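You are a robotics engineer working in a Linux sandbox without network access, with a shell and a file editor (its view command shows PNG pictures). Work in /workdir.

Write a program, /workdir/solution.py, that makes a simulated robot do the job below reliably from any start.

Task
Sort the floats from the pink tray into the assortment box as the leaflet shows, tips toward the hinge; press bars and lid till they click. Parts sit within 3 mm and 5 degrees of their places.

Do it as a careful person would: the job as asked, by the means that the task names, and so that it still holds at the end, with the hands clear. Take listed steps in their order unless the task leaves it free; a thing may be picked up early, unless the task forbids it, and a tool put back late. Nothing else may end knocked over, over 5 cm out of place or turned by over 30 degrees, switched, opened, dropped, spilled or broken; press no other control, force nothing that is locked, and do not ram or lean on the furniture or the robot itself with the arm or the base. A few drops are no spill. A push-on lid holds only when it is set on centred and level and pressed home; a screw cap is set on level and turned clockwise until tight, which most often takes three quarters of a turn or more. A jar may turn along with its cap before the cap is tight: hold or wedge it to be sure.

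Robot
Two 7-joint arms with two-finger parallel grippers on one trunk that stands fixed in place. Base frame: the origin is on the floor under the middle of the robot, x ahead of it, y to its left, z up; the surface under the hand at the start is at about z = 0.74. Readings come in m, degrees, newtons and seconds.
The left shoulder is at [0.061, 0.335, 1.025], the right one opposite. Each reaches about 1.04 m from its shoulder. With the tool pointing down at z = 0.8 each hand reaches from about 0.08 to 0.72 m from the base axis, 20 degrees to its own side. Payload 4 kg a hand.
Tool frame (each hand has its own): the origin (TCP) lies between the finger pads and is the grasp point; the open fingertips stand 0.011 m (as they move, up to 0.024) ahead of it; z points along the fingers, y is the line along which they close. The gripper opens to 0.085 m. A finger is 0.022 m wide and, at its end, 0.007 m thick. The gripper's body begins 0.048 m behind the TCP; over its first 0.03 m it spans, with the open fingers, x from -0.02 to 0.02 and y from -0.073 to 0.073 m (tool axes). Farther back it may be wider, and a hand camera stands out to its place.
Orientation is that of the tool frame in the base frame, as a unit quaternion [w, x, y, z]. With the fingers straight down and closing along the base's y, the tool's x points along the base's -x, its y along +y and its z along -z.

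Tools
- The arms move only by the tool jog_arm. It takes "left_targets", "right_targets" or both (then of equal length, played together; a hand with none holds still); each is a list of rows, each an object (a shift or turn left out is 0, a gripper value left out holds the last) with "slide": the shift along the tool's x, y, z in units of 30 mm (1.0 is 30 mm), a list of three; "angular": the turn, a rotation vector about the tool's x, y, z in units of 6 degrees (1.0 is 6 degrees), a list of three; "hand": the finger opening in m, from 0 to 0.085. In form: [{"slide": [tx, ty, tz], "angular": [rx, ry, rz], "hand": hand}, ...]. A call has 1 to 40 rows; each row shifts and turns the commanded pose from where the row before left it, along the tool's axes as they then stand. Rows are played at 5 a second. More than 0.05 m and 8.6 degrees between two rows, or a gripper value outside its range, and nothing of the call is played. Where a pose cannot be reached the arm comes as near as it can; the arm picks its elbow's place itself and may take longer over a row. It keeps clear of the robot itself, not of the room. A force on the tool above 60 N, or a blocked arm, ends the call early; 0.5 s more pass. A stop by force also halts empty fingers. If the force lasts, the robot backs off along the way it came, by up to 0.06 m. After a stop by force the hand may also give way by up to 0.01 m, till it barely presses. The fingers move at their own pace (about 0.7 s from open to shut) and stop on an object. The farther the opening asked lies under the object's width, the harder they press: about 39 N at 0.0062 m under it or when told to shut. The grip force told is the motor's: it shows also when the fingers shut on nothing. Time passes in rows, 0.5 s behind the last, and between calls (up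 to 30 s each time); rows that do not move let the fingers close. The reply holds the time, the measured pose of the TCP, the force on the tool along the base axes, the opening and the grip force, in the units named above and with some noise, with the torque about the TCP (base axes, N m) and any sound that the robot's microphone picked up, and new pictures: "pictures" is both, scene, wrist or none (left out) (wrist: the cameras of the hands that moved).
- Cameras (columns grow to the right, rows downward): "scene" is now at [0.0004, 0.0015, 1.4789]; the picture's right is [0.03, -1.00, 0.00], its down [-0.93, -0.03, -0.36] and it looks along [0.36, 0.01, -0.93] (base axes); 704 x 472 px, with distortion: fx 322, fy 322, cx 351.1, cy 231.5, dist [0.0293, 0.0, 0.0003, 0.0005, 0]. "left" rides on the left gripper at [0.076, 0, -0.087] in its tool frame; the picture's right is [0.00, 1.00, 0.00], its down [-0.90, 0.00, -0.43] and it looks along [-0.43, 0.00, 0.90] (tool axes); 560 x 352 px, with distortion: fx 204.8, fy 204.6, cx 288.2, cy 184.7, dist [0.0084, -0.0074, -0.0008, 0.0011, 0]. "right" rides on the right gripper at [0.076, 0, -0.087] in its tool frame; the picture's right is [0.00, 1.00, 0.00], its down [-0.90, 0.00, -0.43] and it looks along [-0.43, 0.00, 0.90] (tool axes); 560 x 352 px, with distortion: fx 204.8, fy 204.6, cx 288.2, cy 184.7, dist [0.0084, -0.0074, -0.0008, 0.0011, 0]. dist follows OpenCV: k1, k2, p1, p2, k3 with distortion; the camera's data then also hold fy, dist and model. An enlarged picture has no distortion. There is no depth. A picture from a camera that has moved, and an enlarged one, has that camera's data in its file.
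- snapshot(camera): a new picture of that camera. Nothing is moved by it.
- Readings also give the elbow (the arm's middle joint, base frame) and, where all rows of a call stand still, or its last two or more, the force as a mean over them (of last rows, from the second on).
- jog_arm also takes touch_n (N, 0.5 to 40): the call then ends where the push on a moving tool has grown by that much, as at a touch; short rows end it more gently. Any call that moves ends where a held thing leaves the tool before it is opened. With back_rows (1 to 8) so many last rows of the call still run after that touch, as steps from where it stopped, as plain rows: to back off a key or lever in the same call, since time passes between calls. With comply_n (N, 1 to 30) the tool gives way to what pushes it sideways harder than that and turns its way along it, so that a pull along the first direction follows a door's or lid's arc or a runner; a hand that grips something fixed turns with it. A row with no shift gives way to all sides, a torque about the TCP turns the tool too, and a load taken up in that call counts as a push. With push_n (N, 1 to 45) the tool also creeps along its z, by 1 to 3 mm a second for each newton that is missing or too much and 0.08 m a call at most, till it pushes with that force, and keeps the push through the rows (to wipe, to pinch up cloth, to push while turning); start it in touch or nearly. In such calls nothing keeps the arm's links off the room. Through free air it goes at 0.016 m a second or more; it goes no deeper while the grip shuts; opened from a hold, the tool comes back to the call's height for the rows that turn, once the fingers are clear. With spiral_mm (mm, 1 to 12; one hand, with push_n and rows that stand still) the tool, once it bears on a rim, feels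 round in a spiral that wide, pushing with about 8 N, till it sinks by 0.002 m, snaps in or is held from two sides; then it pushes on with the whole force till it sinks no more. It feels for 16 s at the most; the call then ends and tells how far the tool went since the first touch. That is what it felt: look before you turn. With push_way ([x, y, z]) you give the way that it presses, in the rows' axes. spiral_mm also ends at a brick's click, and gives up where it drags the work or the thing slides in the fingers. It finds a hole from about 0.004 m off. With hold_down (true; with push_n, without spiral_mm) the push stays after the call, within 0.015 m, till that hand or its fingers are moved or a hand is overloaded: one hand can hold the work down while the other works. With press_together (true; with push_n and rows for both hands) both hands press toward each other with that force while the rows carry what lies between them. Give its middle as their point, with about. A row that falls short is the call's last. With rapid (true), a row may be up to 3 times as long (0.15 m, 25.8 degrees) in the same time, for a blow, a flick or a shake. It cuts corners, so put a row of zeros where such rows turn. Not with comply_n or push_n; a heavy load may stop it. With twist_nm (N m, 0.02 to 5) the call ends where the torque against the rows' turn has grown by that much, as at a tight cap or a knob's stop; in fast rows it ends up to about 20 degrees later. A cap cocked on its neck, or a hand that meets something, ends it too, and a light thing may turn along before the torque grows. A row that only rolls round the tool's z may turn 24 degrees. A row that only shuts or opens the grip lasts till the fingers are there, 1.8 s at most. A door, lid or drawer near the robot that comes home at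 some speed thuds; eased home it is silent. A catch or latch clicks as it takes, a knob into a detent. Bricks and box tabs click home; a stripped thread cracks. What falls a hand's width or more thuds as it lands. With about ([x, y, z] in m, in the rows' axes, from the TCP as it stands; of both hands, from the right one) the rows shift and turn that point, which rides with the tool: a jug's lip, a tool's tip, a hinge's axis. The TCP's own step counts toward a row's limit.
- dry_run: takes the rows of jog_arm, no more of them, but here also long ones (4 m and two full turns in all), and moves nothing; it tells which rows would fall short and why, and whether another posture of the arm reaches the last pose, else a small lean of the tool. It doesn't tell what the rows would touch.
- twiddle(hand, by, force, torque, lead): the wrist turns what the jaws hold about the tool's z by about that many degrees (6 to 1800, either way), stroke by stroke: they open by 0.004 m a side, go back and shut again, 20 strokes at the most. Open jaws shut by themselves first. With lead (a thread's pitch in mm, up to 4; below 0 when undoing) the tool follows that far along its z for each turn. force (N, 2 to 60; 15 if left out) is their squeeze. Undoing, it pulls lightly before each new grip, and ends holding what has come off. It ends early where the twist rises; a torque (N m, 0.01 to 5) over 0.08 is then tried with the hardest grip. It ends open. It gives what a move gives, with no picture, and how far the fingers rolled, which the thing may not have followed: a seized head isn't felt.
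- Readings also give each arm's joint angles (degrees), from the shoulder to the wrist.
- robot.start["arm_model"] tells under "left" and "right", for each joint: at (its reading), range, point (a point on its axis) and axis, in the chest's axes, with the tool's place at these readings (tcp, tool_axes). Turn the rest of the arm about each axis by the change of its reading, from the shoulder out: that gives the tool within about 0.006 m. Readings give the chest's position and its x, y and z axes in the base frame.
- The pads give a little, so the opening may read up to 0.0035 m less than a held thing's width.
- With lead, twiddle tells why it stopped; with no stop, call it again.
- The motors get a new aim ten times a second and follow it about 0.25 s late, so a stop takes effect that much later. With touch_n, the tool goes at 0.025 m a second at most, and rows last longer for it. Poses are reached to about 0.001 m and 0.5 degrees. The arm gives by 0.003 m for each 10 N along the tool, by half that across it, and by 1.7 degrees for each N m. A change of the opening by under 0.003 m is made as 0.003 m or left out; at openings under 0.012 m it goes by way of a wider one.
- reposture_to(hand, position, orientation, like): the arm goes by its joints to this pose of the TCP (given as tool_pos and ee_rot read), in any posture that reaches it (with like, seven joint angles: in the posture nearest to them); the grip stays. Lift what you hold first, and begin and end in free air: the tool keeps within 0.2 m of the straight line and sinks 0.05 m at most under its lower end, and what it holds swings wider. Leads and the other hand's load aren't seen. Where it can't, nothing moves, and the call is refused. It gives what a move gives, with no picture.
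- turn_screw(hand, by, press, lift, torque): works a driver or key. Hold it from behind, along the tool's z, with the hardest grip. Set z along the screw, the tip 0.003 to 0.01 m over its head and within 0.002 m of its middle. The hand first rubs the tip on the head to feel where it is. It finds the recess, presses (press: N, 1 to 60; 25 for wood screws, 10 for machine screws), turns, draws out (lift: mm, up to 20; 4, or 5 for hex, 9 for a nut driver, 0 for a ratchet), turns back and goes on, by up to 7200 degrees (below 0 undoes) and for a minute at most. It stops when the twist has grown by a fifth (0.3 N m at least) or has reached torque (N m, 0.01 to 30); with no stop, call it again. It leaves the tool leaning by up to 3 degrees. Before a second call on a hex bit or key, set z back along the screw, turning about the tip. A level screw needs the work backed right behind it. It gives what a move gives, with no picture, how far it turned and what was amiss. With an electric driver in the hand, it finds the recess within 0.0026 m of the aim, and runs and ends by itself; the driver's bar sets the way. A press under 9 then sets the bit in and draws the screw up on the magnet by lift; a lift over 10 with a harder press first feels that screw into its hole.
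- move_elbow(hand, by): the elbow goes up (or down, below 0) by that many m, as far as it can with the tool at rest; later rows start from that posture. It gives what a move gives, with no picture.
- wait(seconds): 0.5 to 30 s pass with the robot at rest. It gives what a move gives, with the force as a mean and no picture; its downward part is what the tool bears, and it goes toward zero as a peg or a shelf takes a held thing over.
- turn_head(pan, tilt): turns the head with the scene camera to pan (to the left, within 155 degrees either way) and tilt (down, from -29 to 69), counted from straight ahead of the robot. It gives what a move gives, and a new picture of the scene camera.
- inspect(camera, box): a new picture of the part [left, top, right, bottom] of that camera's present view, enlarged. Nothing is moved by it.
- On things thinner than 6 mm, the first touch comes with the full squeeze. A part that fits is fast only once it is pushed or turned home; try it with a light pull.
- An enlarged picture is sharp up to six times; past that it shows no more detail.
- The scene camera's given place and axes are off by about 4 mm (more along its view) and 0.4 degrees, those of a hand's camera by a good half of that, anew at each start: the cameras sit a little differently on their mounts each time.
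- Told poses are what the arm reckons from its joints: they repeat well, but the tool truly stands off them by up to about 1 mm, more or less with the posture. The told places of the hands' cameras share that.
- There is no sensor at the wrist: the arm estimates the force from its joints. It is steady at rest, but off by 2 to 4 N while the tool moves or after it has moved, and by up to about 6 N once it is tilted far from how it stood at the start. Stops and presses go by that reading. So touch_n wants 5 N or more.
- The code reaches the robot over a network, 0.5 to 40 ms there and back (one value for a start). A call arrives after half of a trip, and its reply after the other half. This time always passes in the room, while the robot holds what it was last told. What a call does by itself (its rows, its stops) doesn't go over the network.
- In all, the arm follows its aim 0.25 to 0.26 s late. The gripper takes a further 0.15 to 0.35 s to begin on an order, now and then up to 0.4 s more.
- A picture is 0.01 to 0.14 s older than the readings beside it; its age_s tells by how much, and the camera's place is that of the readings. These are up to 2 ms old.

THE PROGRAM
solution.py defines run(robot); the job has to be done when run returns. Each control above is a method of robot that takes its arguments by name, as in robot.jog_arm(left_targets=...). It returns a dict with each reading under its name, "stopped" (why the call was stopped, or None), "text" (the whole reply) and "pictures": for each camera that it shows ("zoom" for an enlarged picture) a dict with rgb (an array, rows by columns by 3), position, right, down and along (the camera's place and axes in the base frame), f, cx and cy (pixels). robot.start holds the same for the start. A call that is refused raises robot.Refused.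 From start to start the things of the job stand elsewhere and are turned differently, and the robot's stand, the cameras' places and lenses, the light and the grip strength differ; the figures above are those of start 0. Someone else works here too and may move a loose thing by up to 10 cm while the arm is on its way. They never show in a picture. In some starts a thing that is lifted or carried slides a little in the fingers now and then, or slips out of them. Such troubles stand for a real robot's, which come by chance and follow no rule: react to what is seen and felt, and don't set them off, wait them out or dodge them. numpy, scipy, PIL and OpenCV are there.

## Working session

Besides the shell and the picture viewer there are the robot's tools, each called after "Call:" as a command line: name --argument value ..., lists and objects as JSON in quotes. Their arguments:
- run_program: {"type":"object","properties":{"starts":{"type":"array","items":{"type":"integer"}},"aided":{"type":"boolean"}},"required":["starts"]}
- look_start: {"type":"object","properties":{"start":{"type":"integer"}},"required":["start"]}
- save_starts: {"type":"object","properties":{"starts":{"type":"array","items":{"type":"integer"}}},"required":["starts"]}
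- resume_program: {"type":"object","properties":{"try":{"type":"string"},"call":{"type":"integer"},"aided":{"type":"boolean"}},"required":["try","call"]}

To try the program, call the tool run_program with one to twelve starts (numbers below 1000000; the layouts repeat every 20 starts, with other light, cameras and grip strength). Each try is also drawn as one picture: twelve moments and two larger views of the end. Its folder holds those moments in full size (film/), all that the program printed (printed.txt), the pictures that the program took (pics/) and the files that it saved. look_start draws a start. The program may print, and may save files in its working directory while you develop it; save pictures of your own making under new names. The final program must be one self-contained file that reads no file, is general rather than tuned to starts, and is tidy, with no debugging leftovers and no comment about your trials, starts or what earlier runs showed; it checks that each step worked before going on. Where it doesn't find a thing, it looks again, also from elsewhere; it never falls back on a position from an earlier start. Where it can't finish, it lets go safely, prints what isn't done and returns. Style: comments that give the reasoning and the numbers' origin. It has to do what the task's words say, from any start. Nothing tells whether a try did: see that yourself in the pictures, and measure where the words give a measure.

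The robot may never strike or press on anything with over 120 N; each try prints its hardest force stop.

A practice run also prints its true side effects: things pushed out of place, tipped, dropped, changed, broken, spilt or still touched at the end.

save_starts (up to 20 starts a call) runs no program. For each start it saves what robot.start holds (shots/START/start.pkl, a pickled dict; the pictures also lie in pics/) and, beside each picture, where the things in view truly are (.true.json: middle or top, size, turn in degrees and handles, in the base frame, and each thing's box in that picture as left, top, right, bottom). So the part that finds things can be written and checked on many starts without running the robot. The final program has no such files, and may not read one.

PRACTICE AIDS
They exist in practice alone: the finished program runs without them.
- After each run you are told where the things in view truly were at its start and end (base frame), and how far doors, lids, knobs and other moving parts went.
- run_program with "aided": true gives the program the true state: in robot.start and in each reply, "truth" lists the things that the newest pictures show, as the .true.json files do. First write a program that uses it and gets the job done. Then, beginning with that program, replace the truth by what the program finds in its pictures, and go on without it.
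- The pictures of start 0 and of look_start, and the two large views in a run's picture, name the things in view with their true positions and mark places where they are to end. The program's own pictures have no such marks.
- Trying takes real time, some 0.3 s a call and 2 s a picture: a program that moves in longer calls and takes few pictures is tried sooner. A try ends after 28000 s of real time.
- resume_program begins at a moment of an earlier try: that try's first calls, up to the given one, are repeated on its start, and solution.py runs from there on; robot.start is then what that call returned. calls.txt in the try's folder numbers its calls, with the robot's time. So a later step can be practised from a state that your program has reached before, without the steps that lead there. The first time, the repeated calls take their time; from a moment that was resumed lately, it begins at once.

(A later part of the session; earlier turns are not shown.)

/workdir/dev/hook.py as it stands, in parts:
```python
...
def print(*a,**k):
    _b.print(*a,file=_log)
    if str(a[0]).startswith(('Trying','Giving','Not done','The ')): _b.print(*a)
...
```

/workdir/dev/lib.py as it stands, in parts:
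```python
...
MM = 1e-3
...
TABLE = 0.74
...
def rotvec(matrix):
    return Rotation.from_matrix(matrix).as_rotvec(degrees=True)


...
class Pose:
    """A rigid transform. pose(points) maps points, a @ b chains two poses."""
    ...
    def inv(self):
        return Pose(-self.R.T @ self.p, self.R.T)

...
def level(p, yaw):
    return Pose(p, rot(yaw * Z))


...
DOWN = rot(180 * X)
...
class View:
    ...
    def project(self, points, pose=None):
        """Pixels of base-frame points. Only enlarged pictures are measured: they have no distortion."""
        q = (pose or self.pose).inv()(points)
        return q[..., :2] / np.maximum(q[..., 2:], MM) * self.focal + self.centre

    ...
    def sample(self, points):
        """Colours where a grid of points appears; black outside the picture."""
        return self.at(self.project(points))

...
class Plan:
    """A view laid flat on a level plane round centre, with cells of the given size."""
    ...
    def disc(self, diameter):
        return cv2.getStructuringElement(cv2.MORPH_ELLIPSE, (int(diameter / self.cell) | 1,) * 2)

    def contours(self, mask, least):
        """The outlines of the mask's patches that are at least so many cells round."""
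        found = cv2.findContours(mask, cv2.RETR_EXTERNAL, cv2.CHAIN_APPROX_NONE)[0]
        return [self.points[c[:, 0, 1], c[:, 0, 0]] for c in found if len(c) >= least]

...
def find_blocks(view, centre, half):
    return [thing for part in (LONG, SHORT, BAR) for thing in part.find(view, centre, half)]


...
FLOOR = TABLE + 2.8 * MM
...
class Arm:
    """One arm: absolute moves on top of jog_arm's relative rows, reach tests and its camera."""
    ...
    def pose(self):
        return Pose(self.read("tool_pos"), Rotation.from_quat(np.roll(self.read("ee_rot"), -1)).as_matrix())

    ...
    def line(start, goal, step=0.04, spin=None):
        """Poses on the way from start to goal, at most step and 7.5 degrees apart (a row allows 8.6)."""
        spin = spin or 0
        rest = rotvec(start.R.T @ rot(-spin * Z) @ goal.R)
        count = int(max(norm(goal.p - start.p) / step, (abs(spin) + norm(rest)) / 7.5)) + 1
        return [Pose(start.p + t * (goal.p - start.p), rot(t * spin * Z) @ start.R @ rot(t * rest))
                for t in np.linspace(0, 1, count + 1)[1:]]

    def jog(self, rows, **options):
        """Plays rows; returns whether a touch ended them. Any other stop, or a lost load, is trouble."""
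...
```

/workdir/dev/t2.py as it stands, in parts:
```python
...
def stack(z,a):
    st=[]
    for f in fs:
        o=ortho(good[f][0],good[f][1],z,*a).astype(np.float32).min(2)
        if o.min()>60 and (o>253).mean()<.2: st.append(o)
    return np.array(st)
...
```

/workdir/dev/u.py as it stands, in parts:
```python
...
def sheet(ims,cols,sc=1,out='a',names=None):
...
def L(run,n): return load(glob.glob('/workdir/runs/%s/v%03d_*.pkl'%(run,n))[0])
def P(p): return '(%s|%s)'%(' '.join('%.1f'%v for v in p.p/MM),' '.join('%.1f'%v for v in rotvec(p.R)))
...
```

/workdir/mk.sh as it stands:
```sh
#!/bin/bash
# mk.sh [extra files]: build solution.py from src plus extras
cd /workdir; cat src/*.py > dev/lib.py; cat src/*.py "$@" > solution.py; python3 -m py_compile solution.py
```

Call:
resume_program --try "014_start0" --call 73

```text
start 0: the program ran to its end; ended at 127 s after 2 calls; force stops 0; side effects: set short is still touched; picture: runs/015_start0/film.png
truly, at the start (base frame, m): assortment box middle [0.377, 0.094, 0.757], turned -88.0 degrees; big wooden float middle [0.523, 0.282, 0.751], turned -7.0 degrees; big wooden float middle [0.523, 0.393, 0.751], turned 13.0 degrees; big wooden float middle [0.351, 0.282, 0.751], turned -169.0 degrees; big pink float middle [0.523, 0.338, 0.75], turned 170.0 degrees; big pink float middle [0.523, 0.447, 0.75], turned -7.0 degrees; big pink float middle [0.351, 0.338, 0.75], turned 7.0 degrees; big lime float middle [0.438, 0.447, 0.751], turned 177.0 degrees; big lime float middle [0.352, 0.392, 0.751], turned 178.0 degrees; big lime float middle [0.35, 0.448, 0.751], turned -16.0 degrees; big orange float middle [0.435, 0.393, 0.753], turned -3.0 degrees; big orange float middle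 [0.435, 0.283, 0.753], turned -13.0 degrees; big orange float middle [0.435, 0.337, 0.753], turned 14.0 degrees; long divider middle [0.422, -0.095, 0.761], turned 0.0 degrees; short divider middle [0.422, -0.135, 0.761], turned 0.0 degrees; keeper bar middle [0.4, -0.334, 0.746], turned -176.0 degrees
truly, at the end (base frame, m): assortment box middle [0.378, 0.094, 0.757], turned -88.0 degrees; big wooden float middle [0.523, 0.282, 0.751], turned -7.0 degrees; big wooden float middle [0.523, 0.393, 0.751], turned 13.0 degrees; big wooden float middle [0.351, 0.282, 0.751], turned -169.0 degrees; big pink float middle [0.523, 0.338, 0.75], turned 170.0 degrees; big pink float middle [0.523, 0.447, 0.75], turned -7.0 degrees; big pink float middle [0.351, 0.338, 0.75], turned 7.0 degrees; big lime float middle [0.438, 0.447, 0.751], turned 177.0 degrees; big lime float middle [0.352, 0.392, 0.751], turned 178.0 degrees; big lime float middle [0.35, 0.448, 0.751], turned -16.0 degrees; big orange float middle [0.435, 0.393, 0.753], turned -3.0 degrees; big orange float middle [0.435, 0.283, 0.753], turned -13.0 degrees; big orange float middle [0.435, 0.337, 0.753], turned 14.0 degrees; long divider middle [0.378, 0.094, 0.757], turned -88.0 degrees; short divider middle [0.422, -0.04, 0.821], turned 0.0 degrees; keeper bar middle [0.4, -0.334, 0.746], turned -176.0 degrees
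t: 125.1
left_tool_pos: [0.3294, 0.46, 1.0803]
left_ee_rot: [-0.001, -0.501, 0.866, -0.001]
left_contact_force: [-1.0, 3.0, -0.3]
left_ft_torque: [-0.47, -0.05, 0.14]
left_width: 0.0853
left_finger_force: 0.1
left_joint angles: [-10.0, -1.9, 15.6, 102.0, 0.5, 79.8, 145.4]
left_elbow: [0.0471, 0.333, 1.445]
right_tool_pos: [0.4004, -0.136, 0.8471]
right_ee_rot: [-0.002, 0.001, 1.0, 0.001]
right_contact_force: [0.5, 0.5, -2.5]
right_ft_torque: [-0.22, 0.23, -0.01]
right_width: 0.0027
right_finger_force: 33.5
right_joint angles: [162.6, -48.7, 108.4, 114.8, 54.7, 60.4, 99.1]
right_elbow: [0.3621, -0.4099, 1.3072]
right joints allow a turn about the tool's z of: [290.0, -90.0]
chest position: [0.0, -0.0, 1.0248]
chest axes: [[1.0, 0.0, 0.0], [0.0, 1.0, 0.0], [0.0, 0.0, 1.0]]
head pan, tilt: [0.0, 60.1]
t: 126.9
left_tool_pos: [0.3294, 0.46, 1.0803]
left_ee_rot: [-0.001, -0.501, 0.866, -0.001]
left_contact_force: [-1.0, 2.5, -0.8]
left_ft_torque: [-0.37, -0.06, 0.13]
left_width: 0.0853
left_finger_force: 0.0
left_joint angles: [-10.0, -1.9, 15.6, 102.0, 0.5, 79.8, 145.4]
left_elbow: [0.0471, 0.333, 1.445]
right_tool_pos: [0.4006, -0.0398, 0.8463]
right_ee_rot: [0.0, 0.003, 1.0, 0.0]
right_contact_force: [1.0, 0.2, -0.3]
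right_ft_torque: [-0.16, 0.37, 0.17]
right_width: 0.0027
right_finger_force: 33.7
right_joint angles: [175.4, -66.9, 93.1, 104.4, 68.1, 81.7, 82.2]
right_elbow: [0.4441, -0.3489, 1.196]
right hand out of reach, approached as far as the arm can: row 3 (row 3: joint 1 at its end (1 is at the shoulder); short by 0.019 m and 0.0 degrees)
right joints allow a turn about the tool's z of: [260.0, -90.0]
chest position: [0.0, -0.0, 1.0248]
chest axes: [[1.0, 0.0, 0.0], [0.0, 1.0, 0.0], [0.0, 0.0, 1.0]]
head pan, tilt: [0.0, 60.1]
right hand would fall short: row 1 (row 1: joint 1 at its end (1 is at the shoulder); short by 0.129 m and 0.0 degrees; another posture of the arm reaches the last pose)
```

```bash
cd /workdir/dev && cat > t.py <<'E'
from u import *
for n in (7,16):
    v=L('014_start0',n); c=np.array([.425,-.095 if n==7 else -.135,TABLE]); 
    plan=Plan(v,c+.015*Z,(.18,.18),MM)
    mask = cv2.morphologyEx(np.uint8(plan.maps["blue"] > 0.5), cv2.MORPH_CLOSE, plan.disc(7 * MM))
    print([ (len(p),np.ptp(p,axis=0)/MM) for p in plan.contours(mask,100)])
    print([(t.part.name,P(t.pose),t.score) for t in find_blocks(v,c,(.18,.18))])
    px=v.project(c+[.03,0,.035]).astype(int)
    print(v.rgb[px[1]-22:px[1]+8,px[0]].astype(int).tolist())
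E
python3 t.py; sed -n '/== install 1 /,/== install 3 /p' ../runs/014_start2/log.txt | cut -c1-170 | grep -v "seen" | head -150
```

```text
[(248, array([123.,   3.,   0.])), (370, array([184.,   3.,   0.])), (253, array([123.,   8.,   0.]))]
[('short divider', '(422.0 -130.2 759.1|0.0 -0.0 180.0)', np.float64(0.4)), ('keeper bar', '(470.5 32.9 753.1|-2.9 0.2 171.3)', np.float64(0.14393939393939395))]
[[25, 22, 19], [22, 18, 17], [20, 16, 14], [15, 11, 10], [14, 11, 11], [13, 10, 12], [23, 20, 24], [27, 24, 31], [29, 26, 33], [32, 29, 38], [33, 31, 40], [36, 35, 46], [36, 35, 48], [36, 36, 48], [34, 35, 48], [36, 37, 54], [36, 37, 55], [34, 35, 54], [37, 38, 57], [36, 38, 61], [17, 29, 63], [60, 86, 139], [106, 140, 207], [85, 121, 191], [89, 120, 184], [109, 123, 162], [149, 142, 143], [160, 140, 120], [165, 142, 116], [163, 138, 112]]
[(289, array([144.,   3.,   0.]))]
[('keeper bar', '(497.0 -194.5 748.3|-11.2 4.0 -179.2)', np.float64(0.8020833333333334))]
[[16, 13, 10], [23, 21, 21], [37, 36, 39], [32, 31, 36], [33, 33, 38], [34, 34, 41], [36, 38, 46], [37, 41, 52], [39, 43, 55], [40, 43, 57], [39, 43, 58], [38, 42, 58], [39, 43, 59], [37, 42, 59], [39, 45, 61], [40, 46, 63], [40, 48, 64], [38, 48, 68], [22, 37, 70], [57, 83, 136], [101, 137, 208], [84, 124, 201], [83, 123, 200], [89, 123, 190], [105, 123, 163], [139, 133, 138], [149, 129, 111], [158, 135, 112], [156, 132, 108], [154, 131, 107]]
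== install 1 short divider #62 real 92
   jog#63 r 10  t92 [ 469.9 -134.3  892.9] y-90 w0.0 g35 F [-0.2  0.  -2.3]  
   jog#64 r 1  t93 [ 472.  -134.   890.8] y-90 w0.0 g35 F [-1.9  1.8 -1.7]  
  view v018_peer
  grasp ('(22.0 0.0 25.5|180.0 0.0 0.0)', 15, True, 0.0)
   jog#66 r 39  t101 [ 449.2 -132.4  820.3] y-180 w14.9 g0 F [-1.4 -1.1 -0.1]  
   jog#67 r 1  t102 [ 449.7 -133.   820.4] y180 w14.9 g0 F [-0.5  2.6 -0.5]  
  view v019_pick
  fit pick short divider (471.7 -133.7 761.9|-0.2 -0.1 -179.9) 0.65 d (-0.1 0.9 2.1|0.1 -0.2 -0.1) err [-0.3  1.3  0.9] 0
  fit pick short divider (471.8 -133.8 761.9|-0.2 -0.1 -180.0) 0.66 d (-0.1 0.0 0.0|0.0 0.0 -0.0) err [-0.2  1.2  0.9] 0
   jog#69 r 11 {'touch_n': 6} t105 [ 449.3 -134.1  787.9] y-180 w14.9 g0 F [-1.4  1.2 -1.3]  
   jog#70 r 1  t106 [ 449.3 -134.1  787.8] y-180 w2.9 g38 F [-1.4  1.2 -1.3]  
   jog#71 r 1  t107 [ 449.3 -134.1  787.8] y-180 w2.9 g39 F [-1.4  1.2 -1.3]  
   jog#72 r 5  t108 [ 450.1 -134.2  822.7] y-180 w2.9 g38 F [-1.2  1.7 -1.6]  
 - insert  1 short divider #72 real 107
   jog#73 r 1  t109 [ 449.5 -134.2  829.2] y-180 w2.9 g39 F [ 1.   0.2 -0.8]  
   jog#74 r 37  t110 [ 451.3 -116.1  829. ] y160 w0.0 g35 F [ 0.   1.9 -0.6] stopped in row 3 (right hand): the held thing left the tool; the commanded pose is now the me
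Trying again: the short divider is not between the fingers.
== install 1 short divider #74 real 110
 - check_box 1 short divider #74 real 110
   jog#75 r 35  t118 [462.6 161.8 872.1] y-81 w0.0 g36 F [ 1.6  1.1 -1.8]  
   jog#76 r 1  t118 [463.7 161.6 873.5] y-81 w0.0 g36 F [ 0.1 -0.4  0.3]  
  view v020_view_box
  fit_box box (470.6 112.5 742.8|0.0 0.0 8.7) 4.00 err [ -0.4   1.5 -14.2] -0
   chk long divider (-0.3 0.2 0.0|0.0 0.0 -0.0) 0.55 true (0.2 1.0 -0.3|0.0 0.0 0.3)
   chk short divider (0.0 0.0 0.0|0.0 0.0 0.0) 0.00 true (-245.7 33.7 10.7|-0.0 -0.0 -95.7)
   jog#78 r 29  t126 [ 330.5 -459.6 1080.3] y120 w0.0 g35 F [-0.8  1.5 -1.9]  
   jog#79 r 1  t127 [ 330.5 -460.5 1079.1] y120 w0.0 g35 F [-2.2  2.6  0.5]  
  view v021_scene
  view v022_scene
  view v023_scene
   jog#84 r 13  t133 [ 482.7 -139.1  888.6] y94 w0.0 g35 F [-1.5  1.2 -1.2]  
   jog#85 r 1  t134 [ 483.3 -140.5  889.2] y93 w0.0 g36 F [-0.7  4.1 -0.3]  
  view v024_peer
  grasp ('(22.0 0.0 25.5|180.0 0.0 0.0)', 15, True, 0.0)
   jog#87 r 15  t138 [ 453.1 -138.3  827.9] y-176 w14.9 g0 F [ 0.6  0.3 -0.2]  
   jog#88 r 1  t138 [ 453.8 -138.2  829.3] y-176 w14.9 g0 F [-1.5  0.5  0.1]  
  view v025_pick
  fit pick short divider (474.8 -136.3 768.5|-7.9 -0.0 -177.3) 0.73 d (-1.2 -0.3 0.7|-0.1 -3.4 -1.0) err [-0.2  0.7  1.5] -0
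  fit pick short divider (474.3 -136.1 768.5|-7.9 -0.0 -177.0) 0.93 d (0.4 -0.2 0.0|-0.0 0.0 0.2) err [-0.7  0.9  1.5] -0
   jog#90 r 12 {'touch_n': 6} t141 [ 454.  -137.1  795.5] y-177 w14.9 g0 F [-1.5  2.9 -0.3]  
   jog#91 r 1  t143 [ 454.  -137.4  795.4] y-177 w2.9 g39 F [-1.2  1.8 -0.1]  
   jog#92 r 1  t143 [ 454.  -137.3  795.4] y-177 w2.9 g39 F [-1.2  1.7 -0.4]  
   jog#93 r 5  t145 [ 454.5 -136.5  831.4] y-177 w2.9 g39 F [-0.9 -1.1  0.2]  
 - insert  1 short divider #93 real 148
   jog#94 r 38  t153 [475.   89.7 826.8] y-81 w2.9 g39 F [-3.3  0.1 -0.9]  
   jog#95 r 1  t154 [474.   89.4 826.6] y-81 w2.9 g38 F [-0.5  2.2 -0.7]  
  view v026_insert
  fit_box box (470.7 112.3 742.8|0.0 0.0 8.6) 2.00 err [ -0.3   1.3 -14.2] -0
  view v027_measure_load
  fit measure_load short divider (470.0 112.2 801.5|-0.3 -0.2 -81.1) 0.64 d (-0.5 -0.3 -0.1|-0.0 -0.3 0.1) err [-1.   1.2  0.5] -0
  load (-23.1 0.3 25.1|-179.8 -0.1 0.6) change (-0.5 -0.3 -0.1|-0.0 -0.3 0.1)
   jog#98 r 1  t154 [475.1  89.8 828.3] y-82 w2.9 g39 F [-0.7  0.1  0. ]  
   jog#99 r 3 {'touch_n': 6} t156 [474.3  89.1 817.5] y-81 w2.9 g39 F [-0.1  0.1 -0.1]  
   jog#100 r 19 {'touch_n': 6} t159 [474.2  90.  794.8] y-81 w2.9 g38 F [-0.4  0.3  0.1] stopped in row 15 (right hand): touch 
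   jog#101 r 1  t160 [474.3  89.9 795. ] y-81 w2.9 g38 F [-0.4  0.4  0.1]  
   jog#102 r 5  t161 [474.2  89.9 828.2] y-81 w2.9 g39 F [-0.2  1.9  0.1]  
   jog#103 r 3  t162 [474.4  90.  827.7] y-81 w2.9 g38 F [-1.   1.3 -0.4]  
   jog#104 r 1  t163 [474.2  88.5 827.6] y-81 w2.9 g39 F [ 0.   2.2 -0.6]  
  view v028_insert
  fit_box box (470.3 112.2 742.8|0.0 0.0 8.7) 2.00 err [ -0.7   1.2 -14.2] -0
  view v029_measure_load
  fit measure_load short divider (470.3 111.3 802.5|-0.6 -0.6 -81.2) 0.74 d (0.2 0.1 -0.3|-0.0 -1.0 0.0) err [-0.7  0.3  0.5] -0
  load (-22.9 0.2 25.4|-179.8 -0.1 2.2) change (0.2 0.1 -0.3|-0.0 -1.0 0.0)
   jog#107 r 1  t164 [475.4  88.6 827.7] y-81 w2.9 g39 F [-0.9  0.4 -1. ]  
   jog#108 r 3 {'touch_n': 6} t165 [473.8  87.3 817.4] y-81 w2.9 g38 F [-0.7  0.5  0.3]  
   jog#109 r 19 {'touch_n': 6} t166 [474.1  87.5 816.1] y-81 w2.9 g38 F [0.1 1.2 1.1] stopped in row 4 (right hand): touch 
   jog#110 r 1  t167 [474.3  87.4 816.6] y-81 w2.9 g38 F [0.3 2.3 0.4]  
   jog#111 r 2  t168 [474.2  87.8 828. ] y-81 w2.9 g38 F [-1.8 -0.4 -1.4]  
   jog#112 r 1  t169 [474.1  87.8 830.5] y-81 w2.9 g38 F [-1.6  1.8  0.3]  
   jog#113 r 3  t170 [474.2  88.7 826.8] y-81 w2.9 g38 F [-1.2  0.   0.2]  
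   jog#114 r 1  t171 [474.2  89.2 828. ] y-81 w2.9 g39 F [ 0.4  0.  -0.3]  
  view v030_insert
  fit_box box (470.4 112.4 742.8|0.0 0.0 8.7) 2.00 err [ -0.6   1.4 -14.2] -0
  view v031_measure_load
  fit measure_load short divider (470.0 112.4 803.1|-0.6 0.1 -81.3) 0.77 d (-0.1 -0.1 -0.0|-0.0 -0.1 0.0) err [-1.   1.4  0.1] -0
  load (-23.0 0.3 25.4|-179.8 -0.1 2.4) change (-0.1 -0.1 -0.0|-0.0 -0.1 0.0)
   jog#117 r 1  t172 [475.   89.4 828. ] y-81 w2.9 g38 F [-2.  -0.1 -2.5]  
   jog#118 r 3 {'touch_n': 6} t173 [475.8  89.1 817.3] y-81 w2.9 g39 F [1.1 1.4 1.1]  
   jog#119 r 19 {'touch_n': 6} t176 [475.8  89.4 794.9] y-81 w2.9 g39 F [ 0.   1.9 -0.5] stopped in row 15 (right hand): touch 
   jog#120 r 1  t177 [475.9  89.3 794.9] y-81 w2.9 g39 F [ 0.   2.  -0.9]  
   jog#121 r 5  t178 [476.1  89.3 828. ] y-81 w2.9 g39 F [-0.6  0.3 -0.7]  
   jog#122 r 1  t179 [475.7  89.3 831.3] y-81 w2.9 g38 F [-0.3  1.7 -0.5]  
   jog#123 r 3  t180 [474.8  89.2 827.5] y-81 w2.9 g39 F [0.4 0.2 0.7]  
   jog#124 r 1  t181 [474.3  89.6 827.4] y-81 w2.9 g38 F [-1.4  0.7  0.5]  
  view v032_insert
  fit_box box (471.8 112.4 742.8|0.0 0.0 8.9) 2.00 err [ -0.2   1.4 -14.2] -0
  view v033_measure_load
  fit measure_load short divider (470.4 113.0 802.6|0.1 -0.1 -81.3) 0.75 d (-0.0 0.1 -0.0|-0.0 -0.0 0.0) err [-0.6  1.   0.6] -0
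  load (-23.0 0.2 25.4|-179.8 -0.1 2.4) change (-0.0 0.1 -0.0|-0.0 -0.0 0.0)
   jog#127 r 1  t182 [474.3  88.5 827.6] y-81 w2.9 g39 F [-0.5  0.1 -1.8]  
   jog#128 r 3 {'touch_n': 6} t183 [474.5  88.3 817. ] y-81 w2.9 g39 F [ 0.   1.3 -0.1]  
   jog#129 r 19 {'touch_n': 6} t185 [474.2  89.3 808.7] y-81 w2.9 g39 F [-1.1  1.5  1.1] stopped in row 8 (right hand): touch 
   jog#130 r 1  t186 [474.3  89.  808.9] y-81 w2.9 g39 F [-0.7  1.4  1.6]  
   jog#131 r 3  t187 [474.3  89.  828.3] y-81 w2.9 g39 F [-0.9  2.8 -0.1]  
   jog#132 r 1  t188 [474.3  88.8 830.6] y-81 w2.9 g39 F [-0.5  1.7 -0.3]  
   jog#133 r 3  t189 [475.9  88.9 827.7] y-81 w2.9 g38 F [-1.2  1.5 -0.4]  
   jog#134 r 1  t189 [476.   89.  828.1] y-81 w2.9 g39 F [-1.3  1.4 -0.4]  
  view v034_insert
  fit_box box (471.3 112.3 742.8|0.0 0.0 8.7) 2.00 err [ -0.7   1.3 -14.2] -0
  view v035_measure_load
  fit measure_load short divider (472.0 112.4 803.4|0.1 0.2 -81.3) 0.68 d (0.0 -0.1 0.0|-0.0 0.0 -0.0) err [-1.   0.4  0.4] -0
  load (-23.0 0.3 25.4|-179.9 -0.1 2.3) change (0.0 -0.1 0.0|-0.0 0.0 -0.0)
   jog#137 r 1  t190 [474.9  90.2 827.1] y-81 w2.9 g39 F [-1.  -1.1  2. ]  
   jog#138 r 3 {'touch_n': 6} t191 [476.   90.1 817.3] y-81 w2.9 g38 F [-0.2 -1.6 -0.7]  
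   jog#139 r 19 {'touch_n': 6} t193 [475.7  89.9 808.2] y-81 w2.9 g38 F [-1.   1.2 -0.8] stopped in row 8 (right hand): touch 
   jog#140 r 1  t194 [475.6  90.  808.6] y-81 w2.9 g38 F [-1.8  1.7 -0.3]  
   jog#141 r 3  t195 [474.9  90.5 827.3] y-81 w2.9 g39 F [-0.6  0.7 -1.4]  
Trying again: the short divider does not go down into its place.
== install 1 short divider #141 real 218
 - insert  1 short divider #141 real 218
   jog#142 r 1  t196 [474.9  90.3 831.6] y-81 w2.9 g39 F [-1.4  1.8  0.8]  
   jog#143 r 3  t197 [476.2  89.3 826.7] y-81 w2.9 g39 F [1.  2.7 0.7]  
   jog#144 r 1  t198 [474.5  89.2 828.2] y-81 w2.9 g39 F [-1.2  2.9  2.2]  
  view v036_insert
  fit_box box (471.6 112.5 742.8|0.0 0.0 8.8) 2.00 err [ -0.4   1.5 -14.2] -0
  view v037_measure_load
  fit measure_load short divider (470.7 112.7 803.5|0.3 -0.1 -81.2) 0.73 d (-0.1 0.1 -0.0|-0.0 -0.0 0.0) err [-0.3  0.7  0.5] -0
  load (-23.1 0.2 25.4|-179.9 -0.1 2.3) change (-0.1 0.1 -0.0|-0.0 -0.0 0.0)
   jog#147 r 1  t198 [475.8  89.2 826.7] y-81 w2.9 g39 F [ 0.1  0.5 -1.3]  
   jog#148 r 3 {'touch_n': 6} t200 [475.5  88.6 818.1] y-81 w2.9 g39 F [-0.8 -0.8  1. ]  
   jog#149 r 19 {'touch_n': 6} t204 [475.5  89.2 785.3] y-81 w2.9 g39 F [ 0.5 -0.7  1. ] stopped in row 19 (right hand): touch 
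   jog#150 r 1  t205 [475.4  89.2 785.3] y-81 w2.9 g39 F [ 0.5 -0.6  0.9]  
   jog#151 r 1  t206 [475.5  89.2 785.3] y-81 w6.7 g0 F [ 0.4 -0.7  0.8]  
   jog#152 r 5  t208 [475.2  88.6 820.9] y-81 w6.7 g0 F [0.1 1.9 0.2]  
   jog#153 r 3  t209 [471.9 112.2 820.6] y-81 w0.0 g35 F [1.5 2.6 2. ]  
   jog#154 r 1  t210 [471.6 113.6 820.6] y-81 w0.0 g36 F [ 0.2 -0.2 -1.1]  
   jog#155 r 16 {'touch_n': 6} t213 [472.1 111.3 793.7] y-81 w0.0 g34 F [-1.   1.4  3.8] stopped in row 15 (right hand): touch 
   jog#156 r 6 {'push_n': 12} t215 [472.5 111.8 793.6] y-81 w0.0 g34 F [-0.9 -1.  12.3]  
   jog#157 r 6  t216 [472.2 111.9 818.7] y-81 w0.0 g36 F [-0.6  0.6 -2.4]  
   jog#158 r 1  t217 [472.  111.9 823.3] y-81 w0.0 g36 F [-1.1  0.4  0.9]  
  press False -0.2
 - check_box 1 short divider #158 real 248
   jog#159 r 4  t218 [463.7 161.2 872.6] y-81 w0.0 g36 F [-1.4 -0.5  0.6]  
   jog#160 r 1  t219 [463.9 162.1 872.6] y-81 w0.0 g36 F [-1.4  1.   0.4]  
  view v038_view_box
  fit_box box (471.8 112.8 742.8|0.0 0.0 9.1) 3.81 err [ -0.2   1.8 -14.2] 0
   chk long divider (0.3 0.4 0.0|0.0 0.0 -0.1) 0.53 true (1.1 0.8 -0.3|0.0 0.0 -0.1)
   chk short divider (0.1 -0.0 0.0|0.0 0.0 -0.0) 0.74 true (1.0 -0.2 -0.3|0.0 0.0 -0.1)
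== install 2 wooden float #161 real 250
 - clear_tray #161 real 250
   jog#162 r 29  t226 [ 331.  -460.2 1082.2] y120 w0.0 g35 F [-1.2  1.2 -1.4]  
   jog#163 r 1  t226 [ 330.  -459.7 1080.1] y120 w0.0 g35 F [-0.8  0.3 -0.2]  
   jog#164 l 30  t233 [ 487.3  329.3 1010.4] y90 w85.2 g0 F [0.6 0.  2.4]  
   jog#165 l 1  t234 [ 487.3  330.7 1009.4] y90 w85.2 g0 F [-1.1  0.3  2.1]  
  view v039_peer
  tray (486.7 364.8 755.0|-0.0 -0.0 -179.9)
 - draw_tray [ -0.2 140.   -0. ] #166 real 266
   jog#167 l 9  t238 [486.1 471.6 797.6] y90 w75.1 g0 F [-0.8 -0.9  1.4]  
   jog#168 l 1  t239 [486.9 471.5 797.3] y90 w75.1 g0 F [-0.7  2.   1.9]  
```

```bash
cd /workdir && cat > dev/t1.py <<'E'

def run(robot):
    np.set_printoptions(suppress=True,precision=2)
    a=Arm(robot,'right'); aim=[a.pose]
    def err(): 
        return str((a.pose.p-aim[0].p)/MM)+str(rotvec(a.pose.R@aim[0].R.T))
    def go(goal,step=0.04,waits=2,**o):
        way=[aim[0]]+a.line(aim[0],goal,step); steps=[p.inv()@q for p,q in zip(way,way[1:])]
        a.jog([{"slide": (s.p / 0.03).tolist(), "angular": (rotvec(s.R) / 6).tolist()} for s in steps],**o); aim[0]=goal
        s=[err()]
        for _ in range(waits):
            a.reply=robot.wait(seconds=.5); s.append(err())
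        print(len(steps),*s)
    T=lambda x,y,z,w: level((x,y,z),w)@Pose(R=DOWN)
    go(T(.45,-.13,.87,180)); go(T(.47,.05,.87,100),waits=4); go(T(.471,.05,.87,100)); go(T(.471,.0505,.87,100)); go(T(.470,.05,.87,100.5))
    go(T(.470,.05,.86,100.5),.004,touch_n=6); go(T(.470,.05,.83,100.5),.002,touch_n=6); go(T(.470,.05,.87,100.5),.008); go(T(.4,-.05,.87,30));go(T(.4,-.05,.84,30),.002)
E
./mk.sh dev/t1.py
```

```text
(no output)
```

Call:
run_program --starts '[2]' --aided true

```text
start 2: the program ran to its end; ended at 41 s after 32 calls; force stops 0; side effects: none; picture: runs/016_start2/film.png
truly, at the start (base frame, m): assortment box middle [0.472, 0.11, 0.757], turned 9.0 degrees; big wooden float middle [0.573, 0.283, 0.751], turned -7.0 degrees; big wooden float middle [0.573, 0.393, 0.751], turned 13.0 degrees; big wooden float middle [0.4, 0.283, 0.751], turned -169.0 degrees; big pink float middle [0.573, 0.338, 0.75], turned 170.0 degrees; big pink float middle [0.573, 0.448, 0.75], turned -7.0 degrees; big pink float middle [0.401, 0.338, 0.75], turned 7.0 degrees; big lime float middle [0.487, 0.448, 0.751], turned 177.0 degrees; big lime float middle [0.402, 0.393, 0.751], turned 178.0 degrees; big lime float middle [0.4, 0.448, 0.751], turned -16.0 degrees; big orange float middle [0.485, 0.393, 0.753], turned -3.0 degrees; big orange float middle [0.485, 0.283, 0.753], turned -13.0 degrees; big orange float middle [0.485, 0.337, 0.753], turned 14.0 degrees; long divider middle [0.472, -0.095, 0.761], turned 0.0 degrees; short divider middle [0.472, -0.135, 0.761], turned 0.0 degrees; keeper bar middle [0.418, -0.394, 0.746], turned 83.0 degrees
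truly, at the end (base frame, m): assortment box middle [0.472, 0.11, 0.757], turned 9.0 degrees; big wooden float middle [0.573, 0.283, 0.751], turned -7.0 degrees; big wooden float middle [0.573, 0.393, 0.751], turned 13.0 degrees; big wooden float middle [0.4, 0.283, 0.751], turned -169.0 degrees; big pink float middle [0.573, 0.338, 0.75], turned 170.0 degrees; big pink float middle [0.573, 0.448, 0.75], turned -7.0 degrees; big pink float middle [0.401, 0.338, 0.75], turned 7.0 degrees; big lime float middle [0.487, 0.448, 0.751], turned 177.0 degrees; big lime float middle [0.402, 0.393, 0.751], turned 178.0 degrees; big lime float middle [0.4, 0.448, 0.751], turned -16.0 degrees; big orange float middle [0.485, 0.393, 0.753], turned -3.0 degrees; big orange float middle [0.485, 0.283, 0.753], turned -13.0 degrees; big orange float middle [0.485, 0.337, 0.753], turned 14.0 degrees; long divider middle [0.472, -0.095, 0.761], turned 0.0 degrees; short divider middle [0.472, -0.135, 0.761], turned 0.0 degrees; keeper bar middle [0.418, -0.394, 0.746], turned 83.0 degrees
5 [ 0.2 -0.6  0.1][0.11 0.11 0.  ] [ 0.3 -0.2  0.4][ 0.11 -0.    0.  ] [ 0.2 -0.2  0.4][ 0.11 -0.    0.  ]
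11 [ 0.4 -0.1  0.2][-0.34  0.13 -0.02] [0.3 0.  0.2][-0.26  0.22  0.23] [0.3 0.  0.2][-0.26  0.22  0.23] [0.3 0.  0.2][-0.26  0.22  0.23] [0.3 0.  0.2][-0.26  0.22  0.23]
1 [ 0.2 -0.1  0.3][-0.26  0.22  0.23] [ 0.1 -0.1  0.3][-0.26  0.22  0.23] [ 0.1 -0.1  0.3][-0.26  0.22  0.23]
1 [ 0.2 -0.6  0.3][-0.26  0.22  0.23] [ 0.1 -0.6  0.3][-0.26  0.22  0.23] [ 0.2 -0.6  0.3][-0.26  0.22  0.23]
1 [0.1 0.  0.1][-0.26  0.22 -0.27] [0.1 0.  0.1][-0.26  0.22 -0.27] [0.1 0.  0.1][-0.26  0.22 -0.27]
3 [ 0.4  0.1 -0.2][-0.26  0.22 -0.27] [0.3 0.1 0.3][-0.26  0.22 -0.27] [0.3 0.1 0.2][-0.26  0.22 -0.27]
16 [ 0.3  0.1 -0.1][-0.18  0.15  0.21] [ 0.3  0.1 -0.1][-0.18  0.15  0.21] [ 0.3  0.1 -0.1][-0.18  0.15  0.21]
6 [ 0.  -0.2  0.2][-0.25  0.06  0.21] [-0.1 -0.2 -0.3][-0.18  0.15  0.21] [-0.1 -0.2 -0.2][-0.18  0.15  0.21]
10 [ 0.1 -0.8  0.4][ 0.14 -0.08  0.27] [ 0.5 -0.5  0.1][ 0.14 -0.08 -0.2 ] [ 0.3 -0.5 -0.1][ 0.14 -0.08 -0.09]
16 [ 0.2 -0.9  0. ][ 0.14 -0.08 -0.09] [ 0.2 -0.7  0.3][ 0.14 -0.08 -0.09] [ 0.2 -0.7  0.2][ 0.14 -0.08 -0.09]
```

```bash
cd /workdir && cat > dev/t1.py <<'E'

def run(robot):
    a=Arm.__new__(Arm); a.robot=robot; a.side='right'; a.reply=robot.start; a.part=None; a.heard=''
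    print(a.pose.p)
    for i in range(3):
        a.reply=robot.jog_arm(right_targets=[{}]*2,push_n=8,spiral_mm=3)
        print([l for l in a.reply['text'].split('\n') if not l.startswith(('left','chest','head','right_j','right_elb','right_ft','right_w','right_f','right j'))])
E
./mk.sh dev/t1.py
```

```text
(no output)
```

Call:
resume_program --try "014_start2" --call 100

```text
start 2: the program ran to its end; ended at 210 s after 3 calls; force stops 0; side effects: set short is still touched; picture: runs/017_start2/film.png
truly, at the start (base frame, m): assortment box middle [0.472, 0.11, 0.757], turned 9.0 degrees; big wooden float middle [0.573, 0.283, 0.751], turned -7.0 degrees; big wooden float middle [0.573, 0.393, 0.751], turned 13.0 degrees; big wooden float middle [0.4, 0.283, 0.751], turned -169.0 degrees; big pink float middle [0.573, 0.338, 0.75], turned 170.0 degrees; big pink float middle [0.573, 0.448, 0.75], turned -7.0 degrees; big pink float middle [0.401, 0.338, 0.75], turned 7.0 degrees; big lime float middle [0.487, 0.448, 0.751], turned 177.0 degrees; big lime float middle [0.402, 0.393, 0.751], turned 178.0 degrees; big lime float middle [0.4, 0.448, 0.751], turned -16.0 degrees; big orange float middle [0.485, 0.393, 0.753], turned -3.0 degrees; big orange float middle [0.485, 0.283, 0.753], turned -13.0 degrees; big orange float middle [0.485, 0.337, 0.753], turned 14.0 degrees; long divider middle [0.472, -0.095, 0.761], turned 0.0 degrees; short divider middle [0.472, -0.135, 0.761], turned 0.0 degrees; keeper bar middle [0.418, -0.394, 0.746], turned 83.0 degrees
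truly, at the end (base frame, m): assortment box middle [0.478, 0.115, 0.757], turned 8.0 degrees; big wooden float middle [0.573, 0.283, 0.751], turned -7.0 degrees; big wooden float middle [0.573, 0.393, 0.751], turned 13.0 degrees; big wooden float middle [0.4, 0.283, 0.751], turned -169.0 degrees; big pink float middle [0.573, 0.338, 0.75], turned 170.0 degrees; big pink float middle [0.573, 0.448, 0.75], turned -7.0 degrees; big pink float middle [0.401, 0.338, 0.75], turned 7.0 degrees; big lime float middle [0.487, 0.448, 0.751], turned 177.0 degrees; big lime float middle [0.402, 0.393, 0.751], turned 178.0 degrees; big lime float middle [0.4, 0.448, 0.751], turned -16.0 degrees; big orange float middle [0.485, 0.393, 0.753], turned -3.0 degrees; big orange float middle [0.485, 0.283, 0.753], turned -13.0 degrees; big orange float middle [0.485, 0.337, 0.753], turned 14.0 degrees; long divider middle [0.478, 0.116, 0.756], turned 8.0 degrees; short divider middle [0.479, 0.115, 0.756], turned 98.0 degrees; keeper bar middle [0.418, -0.394, 0.746], turned 83.0 degrees
[0.4742 0.0899 0.7949]
['t: 176.9', 'right_tool_pos: [0.4758, 0.0936, 0.7826]', 'right_ee_rot: [-0.003, 0.758, -0.652, -0.004]', 'right_contact_force: [-2.8, 1.5, 8.4]', 'right_mean force: [-0.88, 1.07, 7.28]', 'the right tool went since the first touch: [0.0011, 0.0036, -0.0012]']
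['t: 193.6', 'right_tool_pos: [0.4791, 0.0931, 0.7823]', 'right_ee_rot: [-0.002, 0.755, -0.656, -0.003]', 'right_contact_force: [-3.8, 2.6, 8.0]', 'right_mean force: [-0.62, 1.23, 7.77]', 'the right tool went since the first touch: [0.0033, -0.0001, -0.0001]']
['t: 210.3', 'right_tool_pos: [0.4819, 0.0931, 0.7823]', 'right_ee_rot: [-0.003, 0.756, -0.655, -0.005]', 'right_contact_force: [-2.0, 2.2, 9.1]', 'right_mean force: [-1.11, 1.03, 8.07]', 'the right tool went since the first touch: [0.0027, -0.0001, -0.0002]']
```

Call:
resume_program --try "014_start2" --call 109

```text
start 2: the program ran to its end; ended at 206 s after 3 calls; force stops 0; side effects: set short is still touched; picture: runs/018_start2/film.png
truly, at the start (base frame, m): assortment box middle [0.472, 0.11, 0.757], turned 9.0 degrees; big wooden float middle [0.573, 0.283, 0.751], turned -7.0 degrees; big wooden float middle [0.573, 0.393, 0.751], turned 13.0 degrees; big wooden float middle [0.4, 0.283, 0.751], turned -169.0 degrees; big pink float middle [0.573, 0.338, 0.75], turned 170.0 degrees; big pink float middle [0.573, 0.448, 0.75], turned -7.0 degrees; big pink float middle [0.401, 0.338, 0.75], turned 7.0 degrees; big lime float middle [0.487, 0.448, 0.751], turned 177.0 degrees; big lime float middle [0.402, 0.393, 0.751], turned 178.0 degrees; big lime float middle [0.4, 0.448, 0.751], turned -16.0 degrees; big orange float middle [0.485, 0.393, 0.753], turned -3.0 degrees; big orange float middle [0.485, 0.283, 0.753], turned -13.0 degrees; big orange float middle [0.485, 0.337, 0.753], turned 14.0 degrees; long divider middle [0.472, -0.095, 0.761], turned 0.0 degrees; short divider middle [0.472, -0.135, 0.761], turned 0.0 degrees; keeper bar middle [0.418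, -0.394, 0.746], turned 83.0 degrees
truly, at the end (base frame, m): assortment box middle [0.47, 0.107, 0.757], turned 13.0 degrees; big wooden float middle [0.573, 0.283, 0.751], turned -7.0 degrees; big wooden float middle [0.573, 0.393, 0.751], turned 13.0 degrees; big wooden float middle [0.4, 0.283, 0.751], turned -169.0 degrees; big pink float middle [0.573, 0.338, 0.75], turned 170.0 degrees; big pink float middle [0.573, 0.448, 0.75], turned -7.0 degrees; big pink float middle [0.401, 0.338, 0.75], turned 7.0 degrees; big lime float middle [0.487, 0.448, 0.751], turned 177.0 degrees; big lime float middle [0.402, 0.393, 0.751], turned 178.0 degrees; big lime float middle [0.4, 0.448, 0.751], turned -16.0 degrees; big orange float middle [0.485, 0.393, 0.753], turned -3.0 degrees; big orange float middle [0.485, 0.283, 0.753], turned -13.0 degrees; big orange float middle [0.485, 0.337, 0.753], turned 14.0 degrees; long divider middle [0.47, 0.107, 0.756], turned 13.0 degrees; short divider middle [0.47, 0.107, 0.772], turned 103.0 degrees; keeper bar middle [0.418, -0.394, 0.746], turned 83.0 degrees
[0.474  0.0875 0.816 ]
['t: 171.8', 'right_tool_pos: [0.4741, 0.0898, 0.8065]', 'right_ee_rot: [0.038, 0.754, -0.654, 0.044]', 'right_contact_force: [-1.1, 0.9, 0.8]', 'right_mean force: [-0.98, 1.17, 6.55]', 'the right tool went since the first touch: [-0.0007, 0.002, -0.0097]', 'stopped in row 2 (right hand): it sank and bears again, or is held from two sides; the commanded pose is now the measured one']
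['t: 188.9', 'right_tool_pos: [0.4735, 0.0923, 0.8013]', 'right_ee_rot: [0.037, 0.76, -0.647, 0.043]', 'right_contact_force: [-3.2, 2.9, 9.6]', 'right_mean force: [-0.71, 1.22, 7.56]', 'the right tool went since the first touch: [-0.0006, 0.0023, -0.0044]']
['t: 205.6', 'right_tool_pos: [0.4746, 0.0894, 0.8014]', 'right_ee_rot: [0.038, 0.78, -0.623, 0.041]', 'right_contact_force: [-0.7, -0.1, 7.9]', 'right_mean force: [-0.92, 1.02, 8.09]', 'the right tool went since the first touch: [0.001, -0.0029, -0.0001]']
```

```bash
cd /workdir/dev && cat > t.py <<'E'
from u import *
ims=[]
for r,n,y in (('014_start0',11,-.0953),('014_start0',7,-.0953),('014_start0',20,-.1356),('014_start0',16,-.1356)):
    v=L(r,n); i,j=np.mgrid[:400,:300]
    pts=np.stack([.4226+(j-150)*1e-4,y+0*i,.781-i*1e-4],-1)
    im=v.sample(pts); im[::50,::10]=255; ims.append(255*(im/255)**.6)
v=L('014_start0',15); i,j=np.mgrid[:400,:300]
for c in ((0,0,.027),(0,.08,.029),(0,-.08,.029),(.11,0,.029)):
    pts=level((.3792,.094,FLOOR),-87.7)(np.stack([(j-150)*1e-4,(200-i)*1e-4,0*i],-1)+c); im=v.sample(pts); im[::50,::10]=255; ims.append(im)
sheet(ims,4,1)
E
python3 t.py
```

```text
(no output)
```

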